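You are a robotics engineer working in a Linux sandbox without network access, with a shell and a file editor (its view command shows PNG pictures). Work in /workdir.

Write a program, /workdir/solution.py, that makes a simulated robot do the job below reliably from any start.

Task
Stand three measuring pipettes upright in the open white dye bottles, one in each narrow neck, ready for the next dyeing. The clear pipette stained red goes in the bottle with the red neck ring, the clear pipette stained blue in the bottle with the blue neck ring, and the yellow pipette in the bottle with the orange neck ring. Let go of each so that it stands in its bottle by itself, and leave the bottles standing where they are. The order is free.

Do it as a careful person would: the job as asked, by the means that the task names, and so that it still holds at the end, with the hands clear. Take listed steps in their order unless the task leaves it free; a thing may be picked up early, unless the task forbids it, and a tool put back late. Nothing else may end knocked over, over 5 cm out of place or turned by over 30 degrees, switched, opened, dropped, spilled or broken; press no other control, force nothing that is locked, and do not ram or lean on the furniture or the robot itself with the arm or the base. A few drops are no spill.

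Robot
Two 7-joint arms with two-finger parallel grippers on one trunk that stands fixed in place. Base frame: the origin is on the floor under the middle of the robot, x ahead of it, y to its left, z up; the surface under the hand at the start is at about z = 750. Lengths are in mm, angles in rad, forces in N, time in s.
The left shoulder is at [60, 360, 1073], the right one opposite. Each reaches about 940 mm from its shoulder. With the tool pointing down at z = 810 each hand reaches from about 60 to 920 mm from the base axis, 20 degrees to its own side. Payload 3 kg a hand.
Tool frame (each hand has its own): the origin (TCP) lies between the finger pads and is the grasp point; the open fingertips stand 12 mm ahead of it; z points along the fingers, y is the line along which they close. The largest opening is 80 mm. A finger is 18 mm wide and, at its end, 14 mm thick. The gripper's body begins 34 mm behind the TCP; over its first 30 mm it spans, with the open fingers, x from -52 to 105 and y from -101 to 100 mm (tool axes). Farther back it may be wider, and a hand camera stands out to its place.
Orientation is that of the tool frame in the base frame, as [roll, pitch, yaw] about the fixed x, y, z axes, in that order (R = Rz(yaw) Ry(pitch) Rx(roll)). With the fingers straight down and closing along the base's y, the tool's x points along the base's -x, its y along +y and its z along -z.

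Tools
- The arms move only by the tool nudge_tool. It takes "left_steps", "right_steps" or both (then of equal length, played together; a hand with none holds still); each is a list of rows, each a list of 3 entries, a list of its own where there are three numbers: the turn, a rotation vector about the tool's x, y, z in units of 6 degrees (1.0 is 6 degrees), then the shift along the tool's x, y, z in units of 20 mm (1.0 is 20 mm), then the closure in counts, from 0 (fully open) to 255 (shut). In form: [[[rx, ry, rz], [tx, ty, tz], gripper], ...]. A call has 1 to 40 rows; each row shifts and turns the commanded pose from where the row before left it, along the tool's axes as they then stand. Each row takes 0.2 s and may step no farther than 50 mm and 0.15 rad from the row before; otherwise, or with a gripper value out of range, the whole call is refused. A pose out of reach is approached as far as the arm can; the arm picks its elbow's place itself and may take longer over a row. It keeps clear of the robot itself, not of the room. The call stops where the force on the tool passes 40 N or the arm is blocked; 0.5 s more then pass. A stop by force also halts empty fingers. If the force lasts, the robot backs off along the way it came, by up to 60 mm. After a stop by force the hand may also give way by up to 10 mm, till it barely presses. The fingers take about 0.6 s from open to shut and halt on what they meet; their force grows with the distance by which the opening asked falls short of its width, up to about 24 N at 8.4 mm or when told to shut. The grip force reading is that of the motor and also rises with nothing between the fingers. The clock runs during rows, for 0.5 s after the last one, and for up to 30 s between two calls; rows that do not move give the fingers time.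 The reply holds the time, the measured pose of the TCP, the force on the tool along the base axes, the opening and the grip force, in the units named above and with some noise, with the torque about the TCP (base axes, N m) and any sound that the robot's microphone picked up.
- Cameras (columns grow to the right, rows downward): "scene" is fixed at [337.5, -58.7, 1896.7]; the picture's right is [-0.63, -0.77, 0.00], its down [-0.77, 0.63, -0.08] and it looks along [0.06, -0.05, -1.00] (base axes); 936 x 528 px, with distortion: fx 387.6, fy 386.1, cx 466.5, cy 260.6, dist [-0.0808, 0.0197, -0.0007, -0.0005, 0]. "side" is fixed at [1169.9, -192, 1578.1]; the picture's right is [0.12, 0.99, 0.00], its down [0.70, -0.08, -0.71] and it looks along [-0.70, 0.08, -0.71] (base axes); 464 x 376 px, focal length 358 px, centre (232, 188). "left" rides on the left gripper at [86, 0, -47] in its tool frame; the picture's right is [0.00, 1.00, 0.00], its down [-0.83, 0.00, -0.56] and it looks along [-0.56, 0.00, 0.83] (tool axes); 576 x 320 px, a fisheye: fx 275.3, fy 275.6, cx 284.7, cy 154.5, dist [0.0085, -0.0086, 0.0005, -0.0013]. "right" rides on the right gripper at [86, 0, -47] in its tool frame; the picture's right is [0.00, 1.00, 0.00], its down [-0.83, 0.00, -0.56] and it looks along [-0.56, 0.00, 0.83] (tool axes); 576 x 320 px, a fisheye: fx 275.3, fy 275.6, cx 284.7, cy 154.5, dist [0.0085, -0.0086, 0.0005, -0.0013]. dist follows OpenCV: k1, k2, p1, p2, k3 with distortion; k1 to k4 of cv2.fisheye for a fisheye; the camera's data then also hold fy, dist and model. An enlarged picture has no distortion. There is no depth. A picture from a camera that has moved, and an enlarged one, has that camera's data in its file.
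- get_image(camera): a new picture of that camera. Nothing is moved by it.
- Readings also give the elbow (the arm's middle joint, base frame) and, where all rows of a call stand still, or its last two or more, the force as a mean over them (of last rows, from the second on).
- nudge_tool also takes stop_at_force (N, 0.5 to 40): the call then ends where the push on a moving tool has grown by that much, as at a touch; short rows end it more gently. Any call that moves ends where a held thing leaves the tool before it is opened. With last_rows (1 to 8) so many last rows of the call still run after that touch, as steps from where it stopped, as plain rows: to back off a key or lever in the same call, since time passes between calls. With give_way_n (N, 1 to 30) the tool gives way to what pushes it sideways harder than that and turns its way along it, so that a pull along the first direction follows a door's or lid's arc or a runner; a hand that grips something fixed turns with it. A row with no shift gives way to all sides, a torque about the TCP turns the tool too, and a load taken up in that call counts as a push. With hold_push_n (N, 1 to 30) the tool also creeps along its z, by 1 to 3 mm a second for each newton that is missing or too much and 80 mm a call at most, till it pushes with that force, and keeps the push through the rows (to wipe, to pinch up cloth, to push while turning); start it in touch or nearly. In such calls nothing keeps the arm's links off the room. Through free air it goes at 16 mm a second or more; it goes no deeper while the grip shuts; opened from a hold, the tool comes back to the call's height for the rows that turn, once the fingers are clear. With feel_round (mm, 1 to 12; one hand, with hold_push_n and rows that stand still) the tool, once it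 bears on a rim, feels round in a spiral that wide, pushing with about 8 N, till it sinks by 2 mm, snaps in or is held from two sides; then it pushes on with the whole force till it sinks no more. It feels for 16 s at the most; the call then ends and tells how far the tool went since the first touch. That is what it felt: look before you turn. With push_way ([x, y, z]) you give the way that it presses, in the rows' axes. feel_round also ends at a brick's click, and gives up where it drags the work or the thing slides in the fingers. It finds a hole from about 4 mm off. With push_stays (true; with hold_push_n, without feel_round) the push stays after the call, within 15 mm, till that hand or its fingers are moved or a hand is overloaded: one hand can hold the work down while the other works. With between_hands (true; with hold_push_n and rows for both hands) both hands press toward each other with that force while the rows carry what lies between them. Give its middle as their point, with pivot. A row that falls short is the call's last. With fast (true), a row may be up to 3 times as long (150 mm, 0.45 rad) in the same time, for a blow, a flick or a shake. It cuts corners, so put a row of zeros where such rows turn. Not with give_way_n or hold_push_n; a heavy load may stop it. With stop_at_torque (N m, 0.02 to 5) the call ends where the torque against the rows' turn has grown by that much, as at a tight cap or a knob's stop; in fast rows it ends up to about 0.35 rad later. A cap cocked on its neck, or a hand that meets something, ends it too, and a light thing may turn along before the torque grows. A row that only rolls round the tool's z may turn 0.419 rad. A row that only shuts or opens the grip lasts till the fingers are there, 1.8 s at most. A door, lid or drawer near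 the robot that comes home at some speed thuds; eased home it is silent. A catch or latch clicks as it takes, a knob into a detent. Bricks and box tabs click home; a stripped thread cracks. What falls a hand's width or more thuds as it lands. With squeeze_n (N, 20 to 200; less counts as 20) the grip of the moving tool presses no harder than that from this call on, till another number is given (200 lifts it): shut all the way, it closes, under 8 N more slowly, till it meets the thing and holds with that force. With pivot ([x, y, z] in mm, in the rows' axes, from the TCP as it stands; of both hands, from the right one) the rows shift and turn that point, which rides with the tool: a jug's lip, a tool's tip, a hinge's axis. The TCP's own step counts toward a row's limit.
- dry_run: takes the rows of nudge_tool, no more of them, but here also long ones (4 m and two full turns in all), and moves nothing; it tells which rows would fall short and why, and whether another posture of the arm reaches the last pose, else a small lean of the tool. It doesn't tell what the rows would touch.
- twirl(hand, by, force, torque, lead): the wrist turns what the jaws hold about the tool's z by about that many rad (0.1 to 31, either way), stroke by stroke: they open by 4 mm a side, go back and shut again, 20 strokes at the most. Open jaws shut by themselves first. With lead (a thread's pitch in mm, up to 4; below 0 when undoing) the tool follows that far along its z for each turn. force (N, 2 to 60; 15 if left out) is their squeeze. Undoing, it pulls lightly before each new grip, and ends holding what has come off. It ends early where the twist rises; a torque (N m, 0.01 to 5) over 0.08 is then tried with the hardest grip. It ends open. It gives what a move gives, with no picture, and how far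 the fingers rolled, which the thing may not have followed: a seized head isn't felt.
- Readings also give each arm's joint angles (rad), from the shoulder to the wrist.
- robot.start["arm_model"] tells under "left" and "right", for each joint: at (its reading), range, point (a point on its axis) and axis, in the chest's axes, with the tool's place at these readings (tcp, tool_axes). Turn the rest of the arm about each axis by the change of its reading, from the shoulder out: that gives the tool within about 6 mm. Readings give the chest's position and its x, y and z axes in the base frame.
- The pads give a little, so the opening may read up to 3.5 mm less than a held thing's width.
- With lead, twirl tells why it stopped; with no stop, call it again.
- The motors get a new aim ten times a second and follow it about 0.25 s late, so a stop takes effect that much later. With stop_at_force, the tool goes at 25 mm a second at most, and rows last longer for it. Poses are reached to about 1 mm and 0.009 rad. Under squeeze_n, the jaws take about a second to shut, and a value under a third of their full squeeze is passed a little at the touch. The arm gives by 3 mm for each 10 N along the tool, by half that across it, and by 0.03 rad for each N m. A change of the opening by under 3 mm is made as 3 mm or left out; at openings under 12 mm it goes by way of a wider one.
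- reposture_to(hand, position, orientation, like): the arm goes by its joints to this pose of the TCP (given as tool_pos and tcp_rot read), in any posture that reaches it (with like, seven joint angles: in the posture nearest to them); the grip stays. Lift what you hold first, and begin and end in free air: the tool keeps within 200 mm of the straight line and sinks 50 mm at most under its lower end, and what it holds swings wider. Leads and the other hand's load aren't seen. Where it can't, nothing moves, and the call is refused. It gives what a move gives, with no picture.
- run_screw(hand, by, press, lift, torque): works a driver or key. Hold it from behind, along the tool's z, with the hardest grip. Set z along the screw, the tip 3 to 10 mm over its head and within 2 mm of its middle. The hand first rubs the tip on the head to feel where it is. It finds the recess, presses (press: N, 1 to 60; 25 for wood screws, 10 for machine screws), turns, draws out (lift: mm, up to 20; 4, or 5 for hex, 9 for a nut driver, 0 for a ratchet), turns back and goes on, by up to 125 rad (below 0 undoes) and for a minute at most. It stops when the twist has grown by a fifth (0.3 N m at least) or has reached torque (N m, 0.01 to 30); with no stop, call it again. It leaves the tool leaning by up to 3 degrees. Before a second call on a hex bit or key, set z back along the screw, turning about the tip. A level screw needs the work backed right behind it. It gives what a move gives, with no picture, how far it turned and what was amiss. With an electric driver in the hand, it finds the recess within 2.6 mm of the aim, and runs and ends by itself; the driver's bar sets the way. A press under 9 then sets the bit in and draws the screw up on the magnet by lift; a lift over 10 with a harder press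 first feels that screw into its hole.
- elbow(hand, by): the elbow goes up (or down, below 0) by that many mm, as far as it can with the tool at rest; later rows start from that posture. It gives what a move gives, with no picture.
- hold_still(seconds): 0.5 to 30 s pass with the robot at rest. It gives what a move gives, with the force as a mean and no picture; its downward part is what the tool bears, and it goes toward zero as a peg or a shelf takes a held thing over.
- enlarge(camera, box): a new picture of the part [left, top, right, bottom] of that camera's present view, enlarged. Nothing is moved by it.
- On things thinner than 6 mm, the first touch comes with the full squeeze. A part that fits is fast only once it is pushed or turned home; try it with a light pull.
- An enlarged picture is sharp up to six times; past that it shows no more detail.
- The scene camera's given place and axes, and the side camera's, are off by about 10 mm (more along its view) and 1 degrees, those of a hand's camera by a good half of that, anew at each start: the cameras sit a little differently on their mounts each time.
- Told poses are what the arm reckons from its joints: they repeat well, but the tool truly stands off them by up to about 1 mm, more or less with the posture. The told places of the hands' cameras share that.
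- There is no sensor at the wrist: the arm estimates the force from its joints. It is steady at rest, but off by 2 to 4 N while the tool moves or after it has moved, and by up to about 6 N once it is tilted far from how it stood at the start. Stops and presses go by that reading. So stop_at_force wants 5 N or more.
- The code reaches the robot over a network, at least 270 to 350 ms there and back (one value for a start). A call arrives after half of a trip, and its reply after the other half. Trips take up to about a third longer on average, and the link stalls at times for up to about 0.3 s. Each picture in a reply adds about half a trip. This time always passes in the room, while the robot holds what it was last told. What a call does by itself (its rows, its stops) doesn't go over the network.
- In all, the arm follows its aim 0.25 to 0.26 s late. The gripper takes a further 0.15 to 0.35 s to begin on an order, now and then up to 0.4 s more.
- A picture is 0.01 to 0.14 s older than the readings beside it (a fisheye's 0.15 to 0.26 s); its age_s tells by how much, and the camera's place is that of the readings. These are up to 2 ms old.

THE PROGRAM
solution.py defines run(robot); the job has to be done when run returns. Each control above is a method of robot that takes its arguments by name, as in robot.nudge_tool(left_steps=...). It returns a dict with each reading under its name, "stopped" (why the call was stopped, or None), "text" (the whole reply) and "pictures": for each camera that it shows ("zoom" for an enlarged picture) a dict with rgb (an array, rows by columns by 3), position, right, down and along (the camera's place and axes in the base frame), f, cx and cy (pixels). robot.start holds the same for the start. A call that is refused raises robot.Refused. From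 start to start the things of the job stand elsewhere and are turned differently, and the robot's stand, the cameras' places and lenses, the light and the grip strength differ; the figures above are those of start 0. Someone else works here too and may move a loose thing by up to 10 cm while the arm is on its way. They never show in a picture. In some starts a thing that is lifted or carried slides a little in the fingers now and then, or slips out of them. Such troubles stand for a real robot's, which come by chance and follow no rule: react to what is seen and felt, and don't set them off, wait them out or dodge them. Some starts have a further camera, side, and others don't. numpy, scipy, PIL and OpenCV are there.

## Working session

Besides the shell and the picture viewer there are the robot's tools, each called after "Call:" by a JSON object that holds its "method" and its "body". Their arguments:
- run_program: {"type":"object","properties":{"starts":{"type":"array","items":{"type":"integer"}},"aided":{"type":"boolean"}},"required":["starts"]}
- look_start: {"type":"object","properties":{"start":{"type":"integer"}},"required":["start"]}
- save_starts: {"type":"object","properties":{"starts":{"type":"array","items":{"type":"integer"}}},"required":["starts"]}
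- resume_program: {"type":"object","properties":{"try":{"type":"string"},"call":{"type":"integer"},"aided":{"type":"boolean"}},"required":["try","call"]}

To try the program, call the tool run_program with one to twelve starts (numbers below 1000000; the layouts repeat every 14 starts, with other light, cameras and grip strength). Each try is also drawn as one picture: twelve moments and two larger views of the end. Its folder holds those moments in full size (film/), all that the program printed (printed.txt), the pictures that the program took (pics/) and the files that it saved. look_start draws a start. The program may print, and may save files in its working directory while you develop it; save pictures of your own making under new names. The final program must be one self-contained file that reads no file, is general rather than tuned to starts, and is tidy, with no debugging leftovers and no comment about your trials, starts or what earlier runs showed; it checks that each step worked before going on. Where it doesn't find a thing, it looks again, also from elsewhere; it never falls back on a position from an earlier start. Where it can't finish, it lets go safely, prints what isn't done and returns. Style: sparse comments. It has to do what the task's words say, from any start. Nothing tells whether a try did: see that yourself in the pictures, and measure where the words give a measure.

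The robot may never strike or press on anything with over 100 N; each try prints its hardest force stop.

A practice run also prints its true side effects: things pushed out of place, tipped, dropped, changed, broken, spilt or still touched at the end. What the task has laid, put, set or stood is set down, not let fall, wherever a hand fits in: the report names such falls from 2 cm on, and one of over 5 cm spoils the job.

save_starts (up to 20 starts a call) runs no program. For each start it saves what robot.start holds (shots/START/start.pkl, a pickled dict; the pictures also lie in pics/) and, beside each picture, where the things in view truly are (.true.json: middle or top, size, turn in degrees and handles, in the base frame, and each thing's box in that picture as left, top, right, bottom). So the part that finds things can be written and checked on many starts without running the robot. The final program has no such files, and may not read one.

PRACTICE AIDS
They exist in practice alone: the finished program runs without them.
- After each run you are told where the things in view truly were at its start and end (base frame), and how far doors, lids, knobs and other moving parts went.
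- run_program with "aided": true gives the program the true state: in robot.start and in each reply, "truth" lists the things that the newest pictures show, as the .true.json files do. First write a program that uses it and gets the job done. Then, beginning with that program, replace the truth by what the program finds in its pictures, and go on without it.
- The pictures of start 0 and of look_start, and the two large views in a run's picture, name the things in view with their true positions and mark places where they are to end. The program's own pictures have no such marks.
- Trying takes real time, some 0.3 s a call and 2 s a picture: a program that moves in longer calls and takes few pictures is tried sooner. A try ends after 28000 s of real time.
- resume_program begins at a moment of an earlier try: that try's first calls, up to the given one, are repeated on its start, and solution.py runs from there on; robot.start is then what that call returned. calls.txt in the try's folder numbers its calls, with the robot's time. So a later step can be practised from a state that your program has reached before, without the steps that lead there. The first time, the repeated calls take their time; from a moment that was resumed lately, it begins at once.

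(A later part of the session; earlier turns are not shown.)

```bash
cd /workdir; cut -c1-210 runs/017_start16/notes.txt | grep -v "  slide\|  grip" | head -150
```

```text
[ 22   38s] bottles {'blue': [388.7, -49.2, 868.3], 'orange': [418.6, 221.2, 867.4], 'red': [438.6, 100.6, 867.6]}
[ 22   38s] find_rods 6s 10 0.61 [577. 212. 755.] [0.0, 0.0, 1.0] | 0.59 [634. 319. 754.] [0.0, 0.0, 0.0] | 0.58 [755.   1. 800.] [0.9, 0.0, 0.0] | 0.55 [ 869. -185.  801.] [0.0, 0.89, 0.0] | 0.35 [ 770. -249. 
[ 22   38s] survey done
[ 30   78s] bottles {'orange': [418.5, 221.1, 867.2]}
[ 30   78s] find_rods 3s 4 0.62 [578. 212. 755.] [0.0, 0.0, 1.0] | 0.38 [636. 323. 752.] [0.0, 0.0, 0.0] | 0.29 [589. 212. 754.] [0.0, 0.0, 0.99] | 0.28 [767. 312. 747.] [0.0, 0.0, 0.0] | 0.24 [635. 318. 755.] 
[ 31   92s] plan_grip 0s left u=-38 a=120 flip=-1 roll=-0 open=34 cost 1.84 [616.  213.6 765.7] 0.62 m=[577.5 211.7 754.8] a=[-0.998, -0.051, 0.039]
[ 35  102s] stray 0.0 score 0.78
[ 35  102s] still_there True
[ 37  110s]   stopped nudge_tool stopped in row 15 (left hand): the force on the tool changed by as much as was asked; the commanded pose now lies on the row's line, as far along as t
[ 40  116s] pick done yellow
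[ 40  116s] hover SETBACK the hands have no room at the bottle
[ 40  116s] aim SETBACK the hands have no room at the bottle
[ 40  116s] aim SETBACK the hands have no room at the bottle
[ 40  116s] stand SETBACK the hands have no room at the bottle
[ 40  116s] recover done
[ 40  116s] hover SETBACK the hands have no room at the bottle
[ 40  116s] aim SETBACK the hands have no room at the bottle
[ 40  116s] aim SETBACK the hands have no room at the bottle
[ 40  116s] stand SETBACK the hands have no room at the bottle
[ 40  116s] recover done
[ 40  116s] hover SETBACK the hands have no room at the bottle
[ 40  116s] aim SETBACK the hands have no room at the bottle
[ 40  116s] aim SETBACK the hands have no room at the bottle
[ 40  116s] stand SETBACK the hands have no room at the bottle
[ 40  116s] recover done
[ 44  128s] put_down done yellow
[ 53  144s] bottles {}
[ 53  144s] find_rods 4s 4 0.64 [756.   1. 802.] [0.98, 0.0, 0.0] | 0.52 [ 870. -185.  799.] [0.0, 0.4, 0.0] | 0.36 [669.  44. 844.] [0.01, 0.0, 0.0] | 0.27 [720. -33. 768.] [0.0, 0.0, 0.0] | 0.26 [744. -41. 80
[ 55  160s] plan_grip 2s right u=-8 a=75 flip=1 roll=-11 open=24 cost 1.97 [764.4  -5.3 806.5] 0.64 m=[755.6   1.1 802. ] a=[-0.821, 0.407, 0.4]
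[ 60  173s] stray 0.8 score 0.53
[ 60  173s] still_there True
[ 64  185s] pick done red
[ 68  192s] come_down right [446.   96.3 955.6] z [-0.84, 0.48, -0.26] x [0.22, -0.13, -0.97]
[ 68  192s] hover right 0s cost 1.41 depth 40.0 z [-0.84, 0.48, -0.26]
[ 74  203s] fit_load 0.4s right 0.45 m=[-8.6  4.4  7.9] a=[-0.958, -0.025, -0.287] shift 7.3 w 6.7 base [435.3  96.8 961.5] each [0.5, 0.41]
[ 74  203s] bottles {'red': [439.3, 100.1, 866.4]}
[ 75  205s] hover right 0s cost 1.19 depth 40.0 z [-0.84, 0.46, -0.29]
[ 80  213s] fit_load 0.4s right 0.46 m=[-8.9  2.4  7.5] a=[-0.958, 0.053, -0.281] shift 7.7 w 6.7 base [440.5 101.8 963.3] each [0.47, 0.44]
[ 80  213s] bottles {'red': [439.4, 100.2, 866.4]}
[ 84  223s] come_down right [445.5  92.4 955.8] z [-0.43, 0.86, -0.28] x [0.08, -0.27, -0.96]
[ 84  223s] hover right 0s cost 1.46 depth 40.0 z [-0.43, 0.86, -0.28]
[ 89  235s] fit_load 0.4s right 0.43 m=[-8.   0.3  8.4] a=[-0.96, 0.021, -0.278] shift 4.6 w 6.7 base [440.9 101.5 960.9] each [0.42, 0.44]
[ 89  235s] bottles {'orange': [418.8, 220.5, 866.7], 'red': [438.7, 100.2, 866.6]}
[ 90  237s] hover right 0s cost 1.14 depth 40.0 z [-0.46, 0.84, -0.28]
[ 96  247s] fit_load 0.4s right 0.43 m=[-8.4  0.6  8.2] a=[-0.96, 0.016, -0.279] shift 0.8 w 6.7 base [438.9 100.1 963.3] each [0.46, 0.4]
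[ 96  247s] bottles {'red': [438.9, 100.3, 866.8], 'orange': [418.9, 220.4, 866.8]}
[ 96  247s] way [  0.    0.2 -62.3]
[ 96  247s] aim done red
[ 98  250s] bottle check [-0.2  0.4  0. ] 0.54
[ 98  250s] stray 0.0 score 0.48
[100  253s] bottle check [-0.2  0.3  0. ] 0.47
[100  253s] stray 0.8 score 0.54
[103  265s] come_down left [438.4 100.4 959.3] z [-0.01, -0.0, -1.0] x [-0.47, 0.88, 0.0]
[109  280s] hand_over done
[112  288s] stand done red
[123  312s] bottles {}
[123  312s] find_rods 3s 4 0.61 [ 869. -185.  799.] [0.0, 0.74, 0.0] | 0.33 [ 822. -401.  757.] [0.0, 0.0, 0.0] | 0.29 [ 853. -176.  807.] [-0.29, 0.45, 0.0] | 0.29 [986. -97. 773.] [-0.51, 0.0, 0.0] | 0.28 [11
[125  328s] plan_grip 2s right u=-18 a=90 flip=-1 roll=12 open=34 cost 0.25 [ 869.6 -202.9  801.2] 0.61 m=[ 869.1 -184.9  799.5] a=[-0.053, 0.999, 0.001]
[130  340s] stray 0.8 score 0.45
[130  340s] still_there True
[134  352s] pick done blue
[137  358s] come_down right [390.  -50.5 946.3] z [-0.71, 0.71, -0.0] x [-0.0, 0.0, 1.0]
[137  358s] hover right 0s cost 3.10 depth 40.0 z [-0.71, 0.71, -0.0]
[143  369s] fit_load 0.4s right 0.44 m=[18.  -1.6 -1.1] a=[1.0, 0.001, 0.025] shift 5.0 w 6.5 base [389.6 -52.2 964.4] each [0.53, 0.36]
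[143  369s] bottles {'blue': [389.2, -49.5, 866.9]}
[144  372s] hover right 0s cost 2.41 depth 40.0 z [-0.71, 0.71, 0.02]
[149  379s] fit_load 0.4s right 0.46 m=[18.  -1.2 -0.9] a=[1.0, 0.007, 0.023] shift 0.8 w 6.5 base [389.8 -49.3 963.1] each [0.39, 0.53]
[149  379s] bottles {'blue': [388.4, -50.0, 866.4]}
[149  379s] way [ -1.4  -0.7 -62.2]
[149  379s] aim done blue
[151  382s] bottle check [ 0.  -0.3  0. ] 0.56
[151  382s] stray 0.0 score 0.55
[153  385s] bottle check [-0.2 -0.5  0. ] 0.40
[153  385s] stray 0.0 score 0.53
[156  396s] come_down left [387.7 -50.  959.3] z [0.16, -0.62, -0.76] x [-0.2, 0.74, -0.65]
[163  413s] hand_over done
[166  420s] stand done blue
[171  428s] bottles {'red': [439.2, 100.2, 867.0]}
[171  428s] fit_standing 0.52 m=[439.3  99.4 828.2] a=[0.081, -0.011, 0.997]
[177  442s] bottles {'blue': [389.3, -49.7, 867.1]}
[177  442s] fit_standing 0.44 m=[386.  -43.2 831.3] a=[0.198, -0.16, 0.967]
[182  454s] bottles {'orange': [419.7, 220.9, 867.4]}
[182  454s] fit_standing 0.11 m=[429.7 221.5 828.6] a=[-0.214, 0.132, 0.968]
[190  469s] bottles {'red': [438.8, 100.6, 866.3]}
[190  469s] find_rods 3s 4 0.73 [635. 319. 754.] [0.0, 0.0, 0.0] | 0.63 [589. 181. 755.] [0.0, 0.0, 1.0] | 0.32 [769. 316. 746.] [0.0, 0.0, 0.0] | 0.24 [635. 321. 754.] [0.0, 0.0, 0.0] | 0.24 [573. 191. 752.] [
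[191  483s] plan_grip 1s left u=-48 a=75 flip=-1 roll=-0 open=34 cost 1.34 [636.8 174.9 764.7] 0.63 m=[588.9 181.3 755.1] a=[-0.991, 0.132, 0.036]
[195  493s] stray 0.8 score 0.79
[195  493s] still_there True
[197  500s]   stopped nudge_tool stopped in row 15 (left hand): the force on the tool changed by as much as was asked; the commanded pose now lies on the row's line, as far along as t
[200  507s] pick done yellow
[200  507s] hover SETBACK the hands have no room at the bottle
[200  507s] aim SETBACK the hands have no room at the bottle
[200  507s] aim SETBACK the hands have no room at the bottle
[200  507s] stand SETBACK the hands have no room at the bottle
[200  507s] recover done
[200  507s] hover SETBACK the hands have no room at the bottle
[200  507s] aim SETBACK the hands have no room at the bottle
[200  507s] aim SETBACK the hands have no room at the bottle
[200  507s] stand SETBACK the hands have no room at the bottle
[200  507s] recover done
[200  507s] hover SETBACK the hands have no room at the bottle
[200  507s] aim SETBACK the hands have no room at the bottle
[200  507s] aim SETBACK the hands have no room at the bottle
[200  507s] stand SETBACK the hands have no room at the bottle
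[200  507s] recover done
[204  521s] put_down done yellow
[210  532s] bottles {'red': [439.6, 100.6, 866.6]}
[210  532s] fit_standing 0.44 m=[436.7  93.6 828.6] a=[0.117, 0.081, 0.99]
[215  543s] bottles {'blue': [389.4, -49.7, 866.9]}
[215  543s] fit_standing 0.51 m=[386.6 -47.4 830.6] a=[0.19, -0.096, 0.977]
[220  555s] bottles {'orange': [419.3, 220.5, 866.9]}
[220  555s] fit_standing 0.11 m=[426.3 229.5 828.3] a=[-0.115, -0.085, 0.99]
[228  573s] bottles {}
[228  573s] find_rods 4s 4 0.63 [622. 136. 755.] [0.0, 0.0, 1.0] | 0.30 [766. 320. 753.] [0.0, 0.0, 0.0] | 0.22 [702.  52. 765.] [0.0, 0.0, 0.0]
[230  588s] plan_grip SETBACK neither hand reaches a grip on the pipette
[230  588s] pick SETBACK neither hand reaches a grip on the pipette
[230  588s] recover done
[238  607s] bottles {}
[238  607s] find_rods 3s 4 0.64 [622. 136. 755.] [0.0, 0.0, 1.0] | 0.25 [754. 301. 768.] [0.0, 0.0, 0.0] | 0.24 [759. 128. 783.] [0.0, 0.0, 0.0] | 0.23 [621. 139. 750.] [0.0, 0.0, 0.33] | 0.22 [702.  52. 766.] 
[240  623s] plan_grip 0s left u=-48 a=90 flip=-1 roll=-0 open=24 cost 2.26 [654.7 172.2 763.2] 0.64 m=[622.5 136.3 755.4] a=[-0.668, -0.744, 0.03]
[244  634s] stray 0.0 score 0.82
[244  634s] still_there True
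[246  641s]   stopped nudge_tool stopped in row 15 (left hand): the force on the tool changed by as much as was asked; the commanded pose now lies on the row's line, as far along as t
[249  648s] pick done yellow
[249  648s] hover SETBACK the hands have no room at the bottle
[249  648s] aim SETBACK the hands have no room at the bottle
[249  648s] aim SETBACK the hands have no room at the bottle
[249  648s] stand SETBACK the hands have no room at the bottle
[249  648s] recover done
[249  648s] hover SETBACK the hands have no room at the bottle
[249  648s] aim SETBACK the hands have no room at the bottle
[249  648s] aim SETBACK the hands have no room at the bottle
[249  648s] stand SETBACK the hands have no room at the bottle
[249  648s] recover done
[253  660s] put_down done yellow
[259  674s] bottles {'red': [439.7, 100.4, 866.5]}
[259  674s] fit_standing 0.60 m=[441.4  99.6 827.9] a=[0.049, -0.012, 0.999]
[265  687s] bottles {'blue': [389.2, -49.4, 867.0]}
[265  687s] fit_standing 0.42 m=[385.1 -41.6 831.9] a=[0.212, -0.183, 0.96]
[270  700s] bottles {'orange': [418.8, 220.5, 866.8]}
[270  700s] fit_standing 0.09 m=[426.7 231.8 829.2] a=[-0.05, -0.152, 0.987]
[278  713s] bottles {'red': [439.0, 100.7, 867.1]}
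[278  713s] find_rods 3s 4 0.57 [560. 105. 755.] [0.0, 0.0, 1.0] | 0.29 [ 453. -123.  767.] [0.0, 0.0, 0.0] | 0.24 [640.  75. 788.] [0.0, 0.0, 0.0] | 0.23 [705.  55. 754.] [0.0, 0.0, 0.0] | 0.22 [515. -18. 764.
[279  727s] plan_grip 1s left u=56 a=75 flip=-1 roll=0 open=47 cost 2.70 [554.3  50.  764.4] 0.57 m=[560.5 105.4 755.1] a=[-0.108, -0.994, 0.032]
[284  740s] stray 0.8 score 0.75
[284  740s] still_there True
[286  748s]   stopped nudge_tool stopped in row 15 (left hand): the force on the tool changed by as much as was asked; the commanded pose now lies on the row's line, as far along as t
[289  754s] pick done yellow
[292  763s] come_down left [ 426.2  222.4 1018.8] z [-0.93, -0.25, -0.26] x [-0.25, -0.07, 0.97]
[292  763s] hover left 0s cost 2.58 depth 110.0 z [-0.93, -0.25, -0.26]
```

```bash
cd /workdir; cut -c1-210 runs/017_start21/notes.txt
```

```text
[ 22   36s] bottles {'orange': [419.9, 220.4, 866.4], 'red': [440.2, 100.0, 866.9], 'blue': [389.8, -50.0, 866.7]}
[ 22   36s] find_rods 6s 10 0.60 [755.   1. 798.] [0.91, 0.0, 0.0] | 0.58 [710. 247. 754.] [0.0, 0.0, 1.0] | 0.55 [636. 318. 754.] [0.0, 0.0, 0.0] | 0.51 [ 871. -185.  800.] [0.0, 0.9, 0.0] | 0.38 [ 789. -230. 
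[ 22   36s] survey done
[ 31   79s] bottles {}
[ 31   79s] find_rods 4s 4 0.76 [636. 318. 754.] [0.0, 0.0, 0.0] | 0.68 [710. 247. 754.] [0.0, 0.0, 1.0] | 0.38 [711. 238. 754.] [0.0, 0.0, 1.0] | 0.37 [658. 497. 767.] [0.58, 0.0, 0.0] | 0.37 [632. 339. 752.] 
[ 33   93s] plan_grip 1s left u=56 a=75 flip=-1 roll=0 open=34 cost 1.40 [704.8 302.3 764.1] 0.68 m=[709.9 246.8 754.4] a=[-0.09, 0.995, 0.039]
[ 34   99s]   grip left 34.0 33.0
[ 36  105s]   slide left True [705.3 301.8 838.2] err [0.4 0.4 0.2] F [0.3, -0.1, 2.0]
[ 37  105s] stray 0.0 score 0.86
[ 37  105s] still_there True
[ 38  109s]   slide left True [704.8 301.4 788.3] err [-0.1  0.   0.3] F [-0.4, 1.3, 2.9]
[ 39  113s]   stopped nudge_tool stopped in row 16 (left hand): the force on the tool changed by as much as was asked; the commanded pose now lies on the row's line, as far along as t
[ 39  113s]   slide left False [704.8 303.5 763.8] err [-0.   1.   5.7] F [0.2, 1.3, 1.1]
[ 40  114s]   slide left True [704.6 302.5 764.8] err [-0.2 -1.  -0.2] F [0.9, 0.4, 1.8]
[ 41  118s]   grip left 0 6.4
[ 42  120s]   slide left True [704.7 303.  905.1] err [0.2 0.4 0.5] F [0.6, 0.1, -2.1]
[ 42  120s] pick done yellow
[ 46  127s]   slide left True [ 426.8  222.4 1018.7] err [-0.3  0.   0.3] F [-3.1, 0.1, -0.4]
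[ 46  127s] come_down left [ 427.1  222.4 1018.4] z [-0.93, -0.25, -0.26] x [-0.25, -0.07, 0.97]
[ 46  127s] hover left 0s cost 0.64 depth 110.0 z [-0.93, -0.25, -0.26]
[ 52  135s] fit_load 0.3s left 0.70 m=[-49.7  -2.9  20.8] a=[0.97, -0.003, -0.245] shift 4.2 w 6.4 base [420.3 218.3 965.3] each [0.81, 0.59]
[ 52  135s] bottles {'orange': [420.1, 220.3, 866.1]}
[ 52  135s] way [  -0.3    2.  -132.3]
[ 52  135s] aim done orange
[ 53  138s]   slide left True [426.1 225.  998.9] err [-0.3  0.  -0.5] F [-2.7, 0.5, 0.0]
[ 54  138s] bottle check [ 0.4 -0.2  0. ] 0.52
[ 54  138s] stray 0.8 score 0.63
[ 55  141s]   slide left True [426.3 225.  954.2] err [-0.1  0.   0.8] F [-4.5, 0.9, -0.1]
[ 56  141s] bottle check [ 0.4 -0.3  0. ] 0.50
[ 56  141s] stray 0.8 score 0.66
[ 57  146s]   slide left True [426.9 225.1 885.7] err [ 0.5  0.1 -0.7] F [-3.1, -0.1, 0.2]
[ 58  148s]   grip left 48.0 47.8
[ 59  150s]   slide left True [427.3 225.3 955.2] err [ 0.4  0.1 -0.5] F [-2.8, -0.4, -1.7]
[ 59  150s] stand done yellow
[ 62  156s]   grip left 80.0 79.7
[ 71  171s] bottles {}
[ 71  171s] find_rods 3s 4 0.62 [756.   0. 801.] [0.98, 0.0, 0.0] | 0.49 [ 871. -185.  798.] [0.0, 0.53, 0.0] | 0.34 [670.  44. 844.] [0.0, 0.0, 0.0] | 0.27 [747.   6. 805.] [-0.49, 0.0, 0.0] | 0.26 [720. -33. 
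[ 73  185s] plan_grip 2s right u=-8 a=75 flip=1 roll=-11 open=24 cost 1.58 [765.3  -6.3 806.6] 0.62 m=[7.563e+02 4.000e-01 8.013e+02] a=[-0.823, 0.407, 0.395]
[ 74  191s]   grip right 24.0 24.0
[ 77  200s]   slide right True [772.4 -15.2 878.2] err [ 1.  -0.3  0.1] F [-0.4, -0.3, 1.8]
[ 78  200s] stray 0.8 score 0.50
[ 78  200s] still_there True
[ 79  203s]   slide right True [771.8 -14.6 828.7] err [0.4 0.3 0.6] F [-0.9, 0.9, 0.3]
[ 80  207s]   slide right True [765.   -5.9 806.6] err [-0.3  0.4  0. ] F [0.8, 0.7, 2.3]
[ 81  210s]   grip right 0 6.5
[ 82  212s]   slide right True [765.3  -5.4 926.9] err [0.3 0.6 0.2] F [-1.3, 2.2, -0.8]
[ 82  212s] pick done red
[ 85  217s]   stopped nudge_tool stopped in row 2 (right hand): the force on the tool changed by as much as was asked; the commanded pose now lies on the row's line, as far along as t
[ 85  217s]   slide right False [448.7  95.2 977.5] err [ 0.3 -0.1 22.6] F [0.5, 1.8, -0.4]
[ 85  217s] come_down SETBACK the right hand met something on its way
[ 85  217s] hover SETBACK the right hand met something on its way
[ 85  217s] aim SETBACK the right hand met something on its way
[ 85  217s] aim SETBACK the right hand met something on its way
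[ 85  217s] stand SETBACK the right hand met something on its way
[ 85  217s] recover done
[ 86  219s]   slide right True [447.8  95.6 955.2] err [-0.6  0.3  0.3] F [0.2, 1.6, 1.2]
[ 86  219s] hover right 0s cost 0.91 depth 40.0 z [-0.84, 0.48, -0.26]
[ 92  229s] fit_load 0.5s right 0.43 m=[-8.   0.7  8. ] a=[-0.966, -0.01, -0.259] shift 2.7 w 6.5 base [439.1  99.2 960.7] each [0.36, 0.49]
[ 92  229s] bottles {'red': [439.5, 99.7, 866.3]}
[ 92  229s] way [  0.4   0.5 -60.5]
[ 92  229s] aim done red
[ 93  231s]   slide right True [448.   96.  940.7] err [-0.3  0.6  0.1] F [-2.2, 1.5, 1.3]
[ 94  231s] bottle check [0.8 1.  0. ] 0.59
[ 94  231s] stray 0.8 score 0.47
[ 95  235s]   slide right True [448.2  95.1 894.6] err [-0.1 -0.3 -0. ] F [-0.7, -0.8, 2.7]
[ 96  235s] bottle check [0.9 0.8 0. ] 0.51
[ 96  235s] stray 0.8 score 0.45
[ 97  239s]   grip left 36.0 35.8
[100  248s]   slide left True [439.6  99.3 958.4] err [ 0.  -0.7  0.2] F [0.2, 1.0, 1.0]
[100  248s] come_down left [439.6 100.  958.2] z [-0.0, -0.01, -1.0] x [-0.86, 0.5, -0.0]
[101  252s]   grip left 0 6.8
[102  254s]   grip right 36.0 36.4
[103  256s]   slide right True [474.5  80.4 894.3] err [1.6 1.3 0. ] F [-2.4, 1.5, -0.6]
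[104  259s]   slide right True [587.5  15.2 893.7] err [ 0.1 -0.7 -0.6] F [-1.1, 2.1, -0.7]
[105  261s]   slide right True [587.6  15.  993.7] err [ 0.1 -0.2  0. ] F [-2.2, 0.9, -1.7]
[107  266s] hand_over done
[108  270s]   slide left True [439.8  99.2 888.7] err [0.2 0.1 0.4] F [0.3, 2.0, 1.1]
[109  271s]   grip left 48.0 48.5
[110  273s]   slide left True [439.1  99.3 958.7] err [-0.7  0.  -0.2] F [0.6, 0.7, -0.1]
[110  273s] stand done red
[112  279s]   grip right 80.0 79.4
[121  298s] bottles {}
[121  298s] find_rods 3s 4 0.56 [ 871. -185.  798.] [0.0, 0.79, 0.0] | 0.41 [ 826. -324.  770.] [0.0, 0.21, 0.0] | 0.39 [ 823. -403.  756.] [0.0, 0.0, 0.0] | 0.32 [989. -98. 771.] [-0.53, 0.0, 0.0] | 0.32 [ 611
[123  314s] plan_grip 2s right u=-18 a=75 flip=1 roll=-12 open=34 cost 0.07 [ 871.4 -203.4  803. ] 0.56 m=[ 871.4 -185.3  798.5] a=[-0.054, 0.999, 0.002]
[124  321s]   grip right 34.0 35.5
[127  329s]   slide right True [ 867.4 -203.2  877.1] err [1.  0.5 0.6] F [-1.4, -0.5, 1.4]
[128  329s] stray 0.0 score 0.58
[128  329s] still_there True
[129  333s]   slide right True [ 866.2 -204.1  826.4] err [-0.2 -0.4 -0.1] F [-0.9, 0.8, 1.2]
[130  336s]   slide right True [ 871.6 -203.1  803.4] err [0.2 0.3 0.4] F [-2.6, -0.7, 0.3]
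[131  340s]   grip right 0 6.6
[132  342s]   slide right True [ 871.2 -202.9  922.7] err [-0.  -0.2 -0.4] F [-0.3, -0.8, -2.2]
[132  342s] pick done blue
[136  351s]   slide right True [394.5 -51.9 944.2] err [ 0.2 -0.7 -0.5] F [-0.6, 0.8, 1.2]
[136  351s] come_down right [394.3 -51.2 944.7] z [-0.93, 0.25, -0.26] x [0.25, -0.07, -0.97]
[136  351s] hover right 0s cost 3.05 depth 40.0 z [-0.93, 0.25, -0.26]
[137  353s]   grip left 80.0 80.0
[142  362s] fit_load 0.4s right 0.40 m=[-16.6   1.5   0. ] a=[-0.968, 0.005, -0.252] shift 2.7 w 6.6 base [390.1 -52.1 960.3] each [0.39, 0.41]
[142  362s] bottles {'blue': [389.4, -50.4, 866.4]}
[142  362s] way [ -0.8   1.8 -59.8]
[142  362s] aim done blue
[143  365s]   slide right True [394.4 -49.8 930.5] err [0.5 0.2 0.1] F [-0.3, 0.0, 1.6]
[144  365s] bottle check [ 0.6 -0.1  0. ] 0.56
[144  365s] stray 0.8 score 0.42
[145  368s]   slide right True [394.1 -50.  884.1] err [ 0.2  0.  -0.3] F [-0.6, 0.3, -0.4]
[146  368s] bottle check [ 0.9 -0.1  0. ] 0.52
[146  368s] stray 0.8 score 0.42
[147  372s]   grip left 36.0 36.1
[150  381s]   slide left True [389.  -50.8 958.4] err [-0.1 -0.2  0.2] F [0.9, 2.8, 3.3]
[150  381s] come_down left [389.1 -50.6 958.2] z [0.63, -0.16, -0.76] x [0.74, -0.2, 0.65]
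[151  384s]   grip left 0 7.0
[152  387s]   grip right 36.0 35.8
[153  389s]   slide right True [422.7 -58.  884.1] err [0.9 1.7 0.1] F [-0.8, 1.7, 0.0]
[154  392s]   slide right True [548.1 -91.8 884.4] err [-0.   0.3  0.3] F [-1.2, 1.9, -1.7]
[155  393s]   slide right True [548.6 -91.  984.9] err [0.7 1.  0.5] F [1.0, 1.3, -2.7]
[156  397s] hand_over done
[157  401s]   slide left True [389.2 -50.6 889. ] err [0.3 0.  0.6] F [2.8, -0.3, 2.6]
[158  403s]   grip left 48.0 48.2
[159  405s]   slide left True [389.  -50.1 959.3] err [-0.2  0.4  0.1] F [1.7, 1.8, 1.9]
[159  405s] stand done blue
[160  406s]   grip left 80.0 80.0
[166  416s] bottles {'red': [439.2, 100.4, 866.3]}
[166  416s] fit_standing 0.47 m=[444.1 108.6 828.3] a=[0.007, -0.111, 0.994]
[168  424s]   grip right 80.0 79.6
[172  430s] bottles {'blue': [390.4, -50.1, 866.2]}
[172  430s] fit_standing 0.44 m=[390.7 -49.3 827.5] a=[0.041, -0.126, 0.991]
[177  442s] bottles {'orange': [420.4, 220.9, 867.0]}
[177  442s] fit_standing 0.53 m=[415.2 221.1 827. ] a=[0.077, -0.106, 0.991]
[178  447s] end
```

View /workdir/runs/017_start21/film.png

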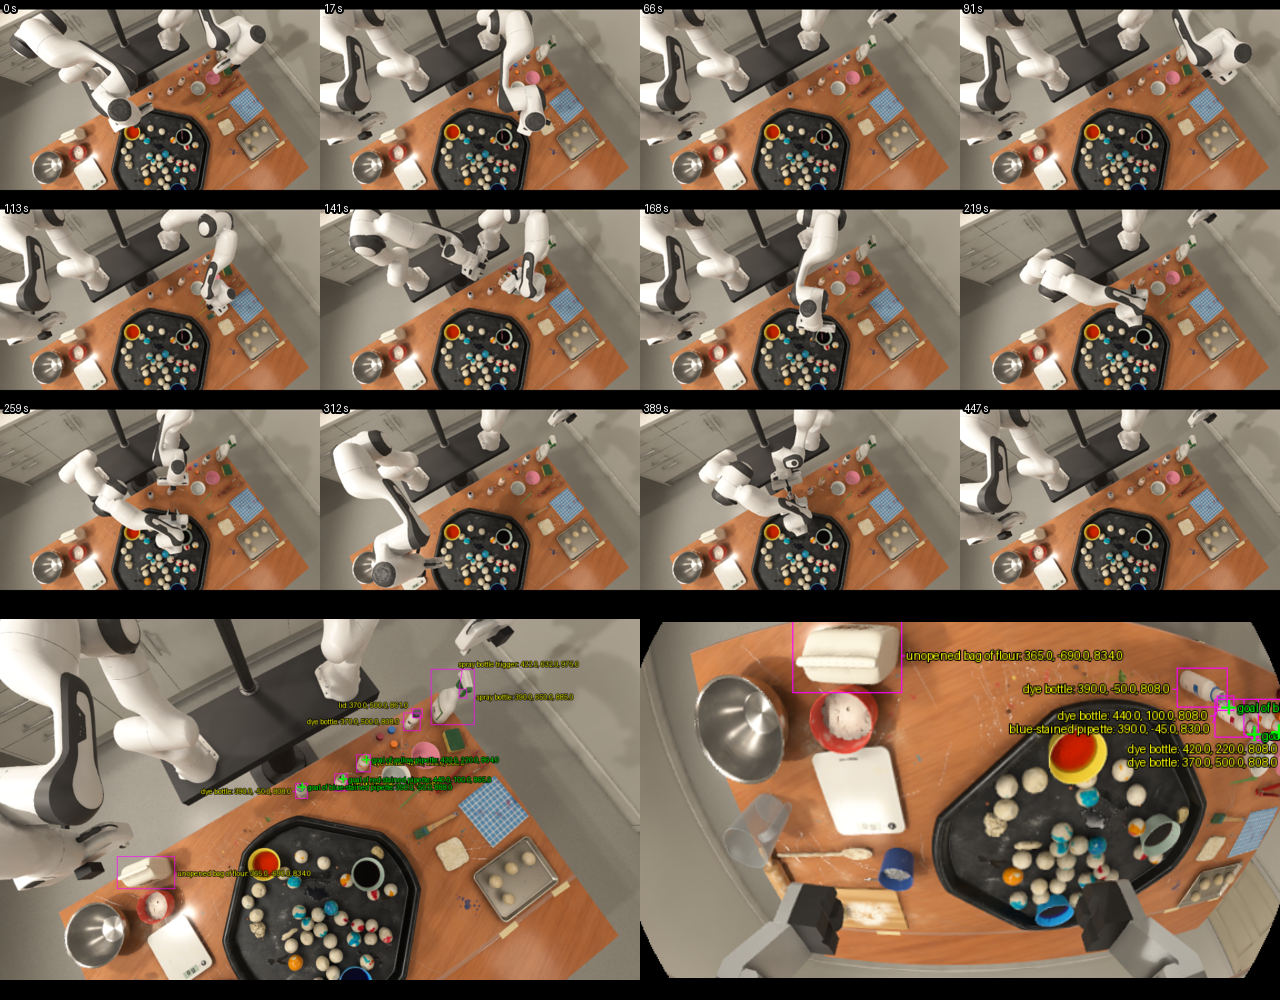

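```bash
cd /workdir; cut -c1-210 runs/017_start16/notes.txt | grep -v "  slide\|  grip" | tail -n +151; ls runs/017_start16/*standing*; cat t_show.py; cat t_stand.py
```

```text
[298  774s] fit_load 0.3s left 0.71 m=[-51.5  -0.7  21.5] a=[0.959, -0.001, -0.282] shift 2.2 w 12.8 base [418.6 220.3 963.3] each [0.79, 0.64]
[298  774s] bottles {'orange': [418.9, 220.0, 866.5]}
[298  774s] way [   0.3   -0.4 -131.8]
[298  774s] aim done orange
[300  776s] bottle check [-0.2 -0.7  0. ] 0.51
[300  776s] stray 0.0 score 0.63
[302  780s] bottle check [-0.1 -0.6  0. ] 0.47
[302  780s] stray 0.8 score 0.70
[305  788s] stand done yellow
[314  805s] bottles {'red': [439.2, 100.5, 866.5]}
[314  805s] fit_standing 0.31 m=[443.4 104.1 828.2] a=[0.011, -0.077, 0.997]
[320  818s] bottles {'blue': [389.2, -49.7, 867.3]}
[320  818s] fit_standing 0.39 m=[390.6 -50.4 829.5] a=[0.119, -0.043, 0.992]
[325  830s] bottles {'orange': [418.5, 220.4, 866.4]}
[325  830s] fit_standing 0.51 m=[411.1 217.7 828. ] a=[0.211, 0.077, 0.974]
[326  835s] end
runs/017_start16/log_171_standing.pkl
runs/017_start16/log_177_standing.pkl
runs/017_start16/log_182_standing.pkl
runs/017_start16/log_210_standing.pkl
runs/017_start16/log_215_standing.pkl
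runs/017_start16/log_220_standing.pkl
runs/017_start16/log_259_standing.pkl
runs/017_start16/log_265_standing.pkl
runs/017_start16/log_270_standing.pkl
runs/017_start16/log_314_standing.pkl
runs/017_start16/log_320_standing.pkl
runs/017_start16/log_325_standing.pkl
from t_plan import *
def show(H,r,half=80,lo=750,hi=830):
    T=Terrain(); rows,cols=T.cells([r.middle[:2]-half,r.middle[:2]+half]); h=H[slice(*rows),slice(*cols)].astype(np.float32)
    im=cv2.applyColorMap(np.clip((np.nan_to_num(h,nan=lo)-lo)/(hi-lo)*255,0,255).astype(np.uint8),cv2.COLORMAP_TURBO)[...,::-1].copy(); im[np.isnan(h)]=255
    k=400/len(h); im=cv2.resize(im,(400,400),interpolation=cv2.INTER_NEAREST)
    for u in range(-70,75,10):
        p=((r.at(float(u))[:2]-T.ORIGIN)/2-[cols[0],rows[0]]+.5)*k; cv2.circle(im,tuple(p.astype(int)),3 if u==0 else 1,(255,255,255),-1)
    return im
if __name__=='__main__':
    ims=[]
    for run in RUNS:
        P,out=setup(run); m,a,H=out['red-stained pipette']; r=Rod(m,a); P.terrain.measured=H.copy(); P.terrain.leave_out(r); ims.append(show(P.terrain.measured,r))
    for f in ('runs/012_start16/terr_069.pkl','runs/012_start20/terr_071.pkl','runs/011_start5/terr_103.pkl'):
        d=pickle.load(open(f,'rb')); ims.append(show(d['measured'],Rod(*d['rod'])))
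    sheet(ims,3,'v/a.png',1)
from lg import *
from t_plan import Fake
d0=pickle.load(open('runs/009_start5/data.pkl','rb')); P=Planner(Fake(d0['start']))
for arm in P.arms.values():
    spot=arm.shoulder+[380,0,150]; q,_=P.postures(arm,spot[None],np.diag([-1.,1,-1])[None]); arm.q=q[0]
T=pickle.load(open('runs/010_start5/terr_079.pkl','rb')); t=P.terrain; t.measured=T['measured'].astype(np.float32); t.bottles=T['bottles']; t.work=T['work']
d,V=getlog('runs/010_start5/log_097_load.pkl'); arm=P.arms['right']; rim=t.bottles['blue']
for load in (Rod(*d['prior']),Rod(*d['load'])):
    spins=rad(np.arange(0,360,15)); p,R=poses_holding(load,rim+(HALF-BOTTLE_DEPTH+2)*UP,UP,spins)
    q,c=P.postures(arm,p,R)
    print('az',np.degrees(np.arctan2(R[:,1,2],R[:,0,2])).round()); print('cost',c); print('link',P.link_room(arm,q).round()); print('palm',P.skin_room(p,R,PALM_SKIN,6).round()); print('fing',P.skin_room(p,R,finger_skin(48,6),2).round())
    print(P.plan_standing(arm,load,rim)[0][:5])
```

```bash
cd /workdir; python lg.py runs/017_start16/log_{314,320,325,182,265,210}_standing.pkl
```

```text
runs/017_start16/log_314_standing.pkl fit [443.43 104.12 828.16] [ 0.01 -0.08  1.  ] 0.31 truth ([443.0, 101.0, 828.0], -21.0, 92)
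runs/017_start16/log_320_standing.pkl fit [390.65 -50.42 829.55] [ 0.12 -0.04  0.99] 0.39 truth ([389.0, -47.0, 831.0], -26.0, 99)
runs/017_start16/log_325_standing.pkl fit [411.06 217.65 827.99] [0.21 0.08 0.97] 0.51 truth ([416.0, 222.0, 827.0], 5.0, 95)
runs/017_start16/log_182_standing.pkl fit [429.7  221.51 828.57] [-0.21  0.13  0.97] 0.11 truth ([443.0, 101.0, 828.0], -21.0, 92)
runs/017_start16/log_265_standing.pkl fit [385.13 -41.62 831.9 ] [ 0.21 -0.18  0.96] 0.42 truth ([389.0, -47.0, 831.0], -26.0, 99)
runs/017_start16/log_210_standing.pkl fit [436.73  93.6  828.57] [0.12 0.08 0.99] 0.44 truth ([443.0, 101.0, 828.0], -21.0, 92)
```

View /workdir/v/a.png

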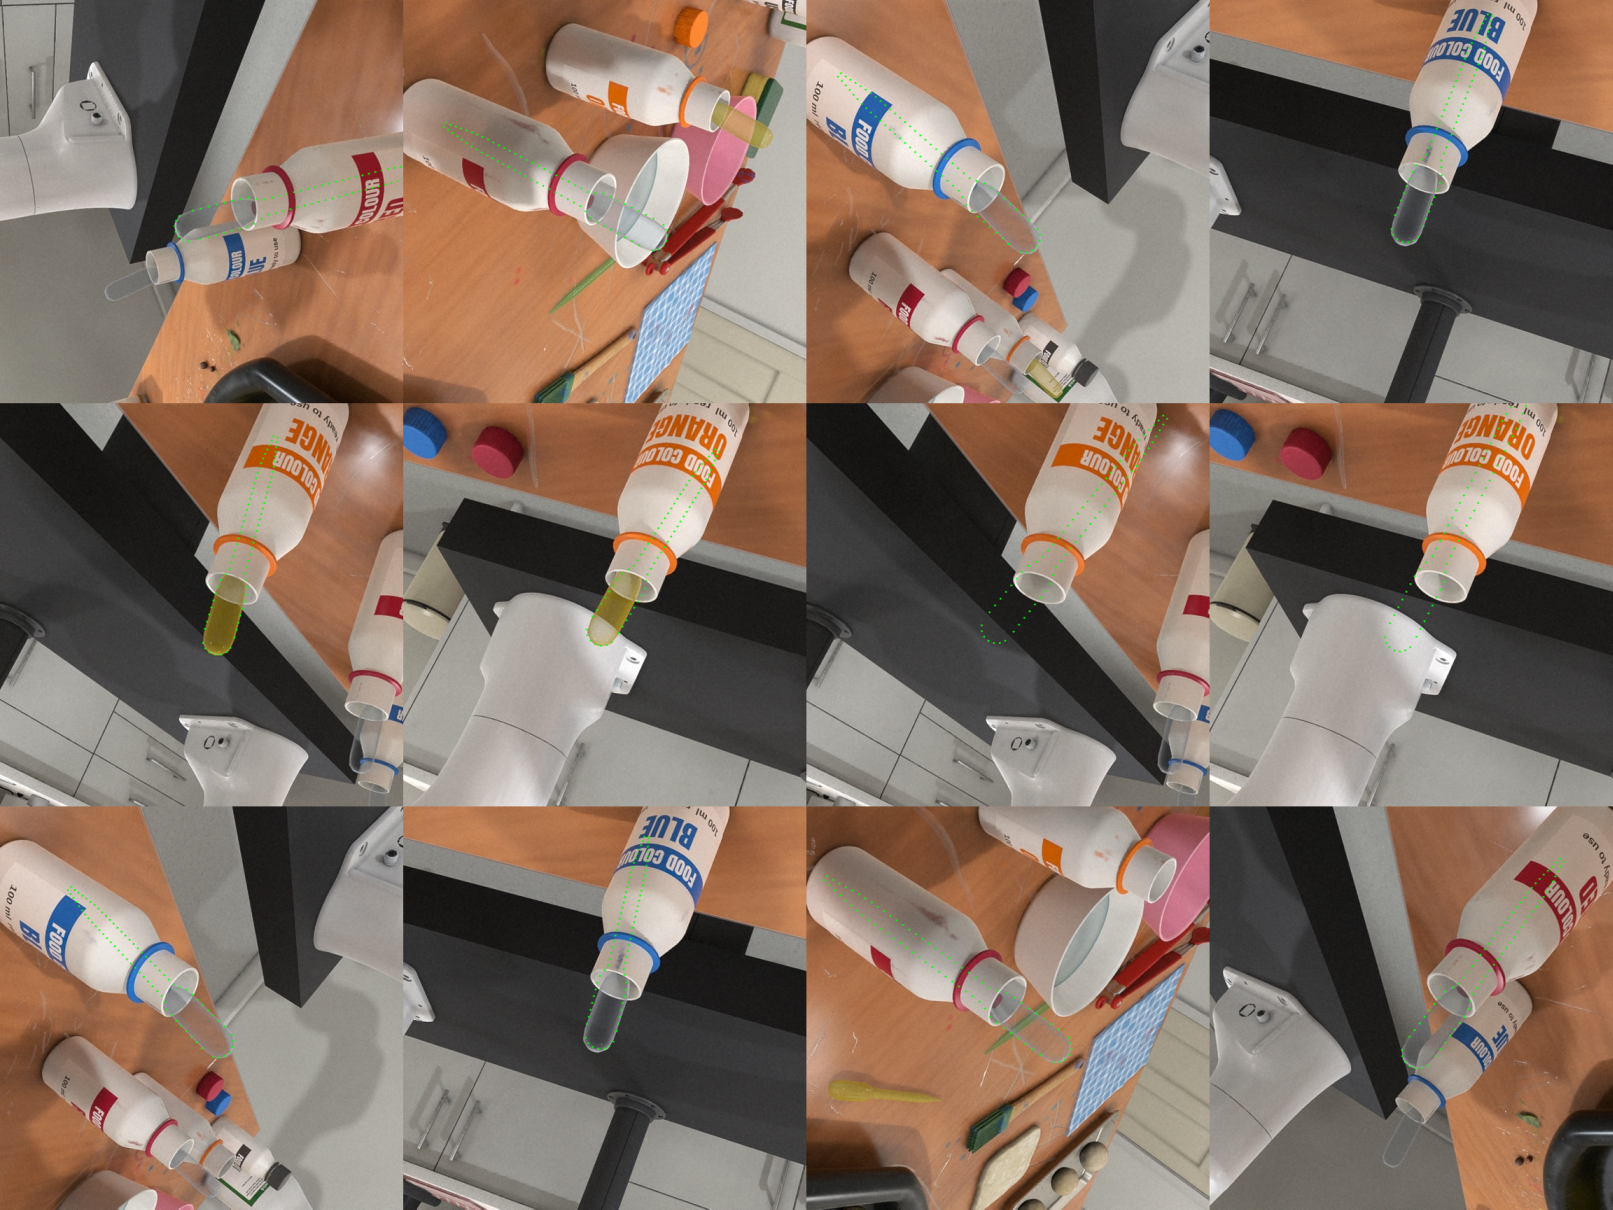

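```bash
cd /workdir; grep -n "def plan_handover" -A48 src_v1/70_plans.py; grep -n "def hand_over" -A40 src_v1/80_job.py; grep -n "def second_grips" -A22 src_v1/70_plans.py
```

```text
136:    def plan_handover(self, giver, taker):
137-        """A posture in which the giver offers the bulb to the taker."""
138-        grips = second_grips(giver.load)
139-        x, z, swerve, rise, spins = grid((480, 580), (TABLE + 215, TABLE + 270), rad([-30, 0, 30]), rad([30, 55]),
140-                                         rad(np.arange(0, 360, 30))).T
141-        axes = heading(np.sign(taker.shoulder[1]) * np.pi / 2 + swerve, rise)
142-        p, R = poses_holding(giver.load, np.column_stack([x, 0.1 * giver.shoulder[1] + 0 * x, z]), axes, spins)
143-        q, cost = self.postures(giver, p, R)
144-        cost = self.shaken(np.where(self.room(giver, q) > 14, cost + (z - z.min()) / 200, np.inf))
145-        pairs = grid(np.argsort(cost)[:min(np.isfinite(cost).sum(), 50)], range(len(grips[0]))).astype(int)
146-        if len(pairs):
147-            i, j = pairs.T
148-            other_q, other_cost = self.postures(taker, p[i] + np.einsum("nij,nj->ni", R[i], grips[0][j]), R[i] @ grips[1][j])
149-            clear = (arms_gap(giver, q[i], taker, other_q, hands=False) > 20) & (self.link_room(taker, other_q) > 30)
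150-            total = np.where(clear, cost[i] + other_cost + grips[2][j], np.inf)
151-            best = total.argmin()
152-            if np.isfinite(total[best]):
153-                return q[i[best]]
154-        raise Setback("the hands find no way to pass the pipette")
155-
156-    def plan_taking(self, giver, taker):
157-        """The taker's pose on the bulb that is offered, and a posture in free air behind it."""
158-        p, R, cost = second_grips(giver.load)
159-        if len(cost):
160-            p, R = giver.p + p @ giver.R.T, giver.R @ R
161-            q, strain = self.postures(taker, p, R)
162-            clear = (arms_gap(taker, q, giver, giver.q, hands=False) > 10) & (self.link_room(taker, q) > 20)
163-            cost = self.shaken(np.where(clear, cost + strain, np.inf))
164-        for i in np.argsort(cost)[:np.isfinite(cost).sum()]:
165-            posture = self.standoff(taker, p[i] - 50 * R[i, :, 2], R[i], q[i], -R[i, :, 2])
166-            if posture is not None and self.route(taker, posture) is not None:
167-                return p[i], R[i], posture
168-        raise Setback("the other hand does not reach the bulb")
169-
170-    def plan_laying(self, arm):
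171-        """A pose with the held pipette low over a free part of the table, and a posture in free air above it."""
172-        count = 1500
173-        known = np.column_stack([self.terrain.x.ravel(), self.terrain.y.ravel()])
174-        known = known[(self.terrain.heights(50).ravel() < TABLE + 9) & (known[:, 0] > min(rim[0] for rim in self.terrain.bottles.values()) + 80)]
175-        middles = np.column_stack([self.random.choice(known, count), np.full(count, TABLE)])
176-        azimuth, spins = self.random.uniform(0, 2 * np.pi, (2, count))
177-        p, R = poses_holding(arm.load, middles, heading(azimuth, rad(self.random.choice((2, 2, 10, 20), count))), spins)
178-        own = arm.load.at(np.arange(-HALF, HALF + 1, 4.0))
179-        lift = -np.min([self.skin_room(p, R, own, 10) - 4, self.skin_room(p, R, finger_skin(30, 6), 4) - 1,
180-                        self.skin_room(p, R, PALM_SKIN, 10) - 4], axis=0)
181-        flat = self.terrain.heights(20)[self.terrain.cells(place(p, R, own))].max(1) < TABLE + 9
182-        lift_cost = lift / 4 + 20 * ~flat
183-        few = np.argsort(lift_cost)[:150]
184-        p, R = p[few] + lift[few, None] * UP, R[few]
34:    def hand_over(self, giver):
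35-        """Pass a pipette held by its stem to the other hand, which takes the bulb; gives that hand."""
36-        taker = self.other(giver)
37-        self.park(taker)
38-        self.swing(giver, self.plan_handover(giver, taker))
39-        self.check_hold(giver)
40-        self.measure_load(giver, self.watch(taker, giver.held().at(np.arange(-50, 71, 20)), giver.R[:, 1]))
41-        p, R, posture = self.plan_taking(giver, taker)
42-        self.grip(taker, TAKING_OPENING)
43-        self.swing(taker, posture)
44-        try:
45-            self.slide(taker, p - 50 * R[:, 2], R, touch=TOUCH)
46-            view = self.snap(taker, giver.held().at(np.array([0, HALF])), 40)
47-            if stray(view, giver.held(), OUTLINE[OUTLINE[:, 0] > giver.load.place_of(np.zeros(3)) + 12]) > 6:
48-                raise Setback("the pipette has shifted in the fingers")
49-            if not self.slide(taker, p, R, touch=TOUCH):
50-                raise Setback("the hands met")
51-            self.grip(taker, 0)
52-            self.check_hold(taker)
53-        except Setback:
54-            self.grip(taker, TAKING_OPENING)
55-            self.withdraw(taker, -R[:, 2])
56-            raise
57-        taker.load, giver.load = giver.held().to_tool(taker.p, taker.R), None
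58-        self.grip(giver, 34.0)
59-        self.withdraw(giver, -giver.R[:, 2])
60-        self.park(giver)
61-        self.check_hold(taker)
62-        return taker
63-
64-    def hover(self, arm, rim):
65-        """Hold the pipette upright with its tip over the rim; gives the pose that it is to be lowered to."""
66-        plan = self.plan_standing(arm, arm.load, rim)
67-        above = (BOTTLE_DEPTH + HOVER) * UP
68-        if plan and np.linalg.norm(plan.p + above - arm.p) < 40 and np.trace(arm.R.T @ plan.R) > 2.85:
69-            self.slide(arm, plan.p + above, plan.R)
70-            return plan
71-        self.park(self.other(arm))
72-        plan = self.plan_standing(arm, arm.load, rim)
73-        if not plan:
74-            raise Setback("the hand has no room at the bottle")
25:def second_grips(load):
26-    """Where the other hand can take a held pipette by its bulb: poses in the holder's tool frame, and costs."""
27-    rolls = rad(np.arange(0, 360, 30))
28-    level, upper = across(load.axis)
29-    first = np.arctan2(level[1], upper[1])
30-    p, R, _ = grips_on(load, BULB_GRIP + 2, 0.0, first + rolls, 1.0)
31-    skin = np.vstack([PALM_SKIN, finger_skin(TAKING_OPENING, 6)])
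32-    boxes = np.vstack([hand_boxes(40), finger_boxes(6)])
33-    gaps = np.min([box_distance(place(p + shift, R, skin), boxes).min(1)
34-                   for shift in (0, 40 * load.axis, 40 * UP)], axis=0)
35-    cost = 0.8 * np.abs(np.sin(rolls)) + 0.1 * np.maximum(14 - gaps, 0)
36-    return p[gaps > 5], R[gaps > 5], cost[gaps > 5]
37-
38-
39-class Planner(Body):
40-    """Chooses among sampled poses by cost; after setbacks the costs are jittered so that other ones get a turn."""
41-
42-    def __init__(self, robot):
43-        super().__init__(robot)
44-        self.jitter = 0.0
45-
46-    def shaken(self, cost):
47-        return cost + self.jitter * self.random.random(cost.shape)
```

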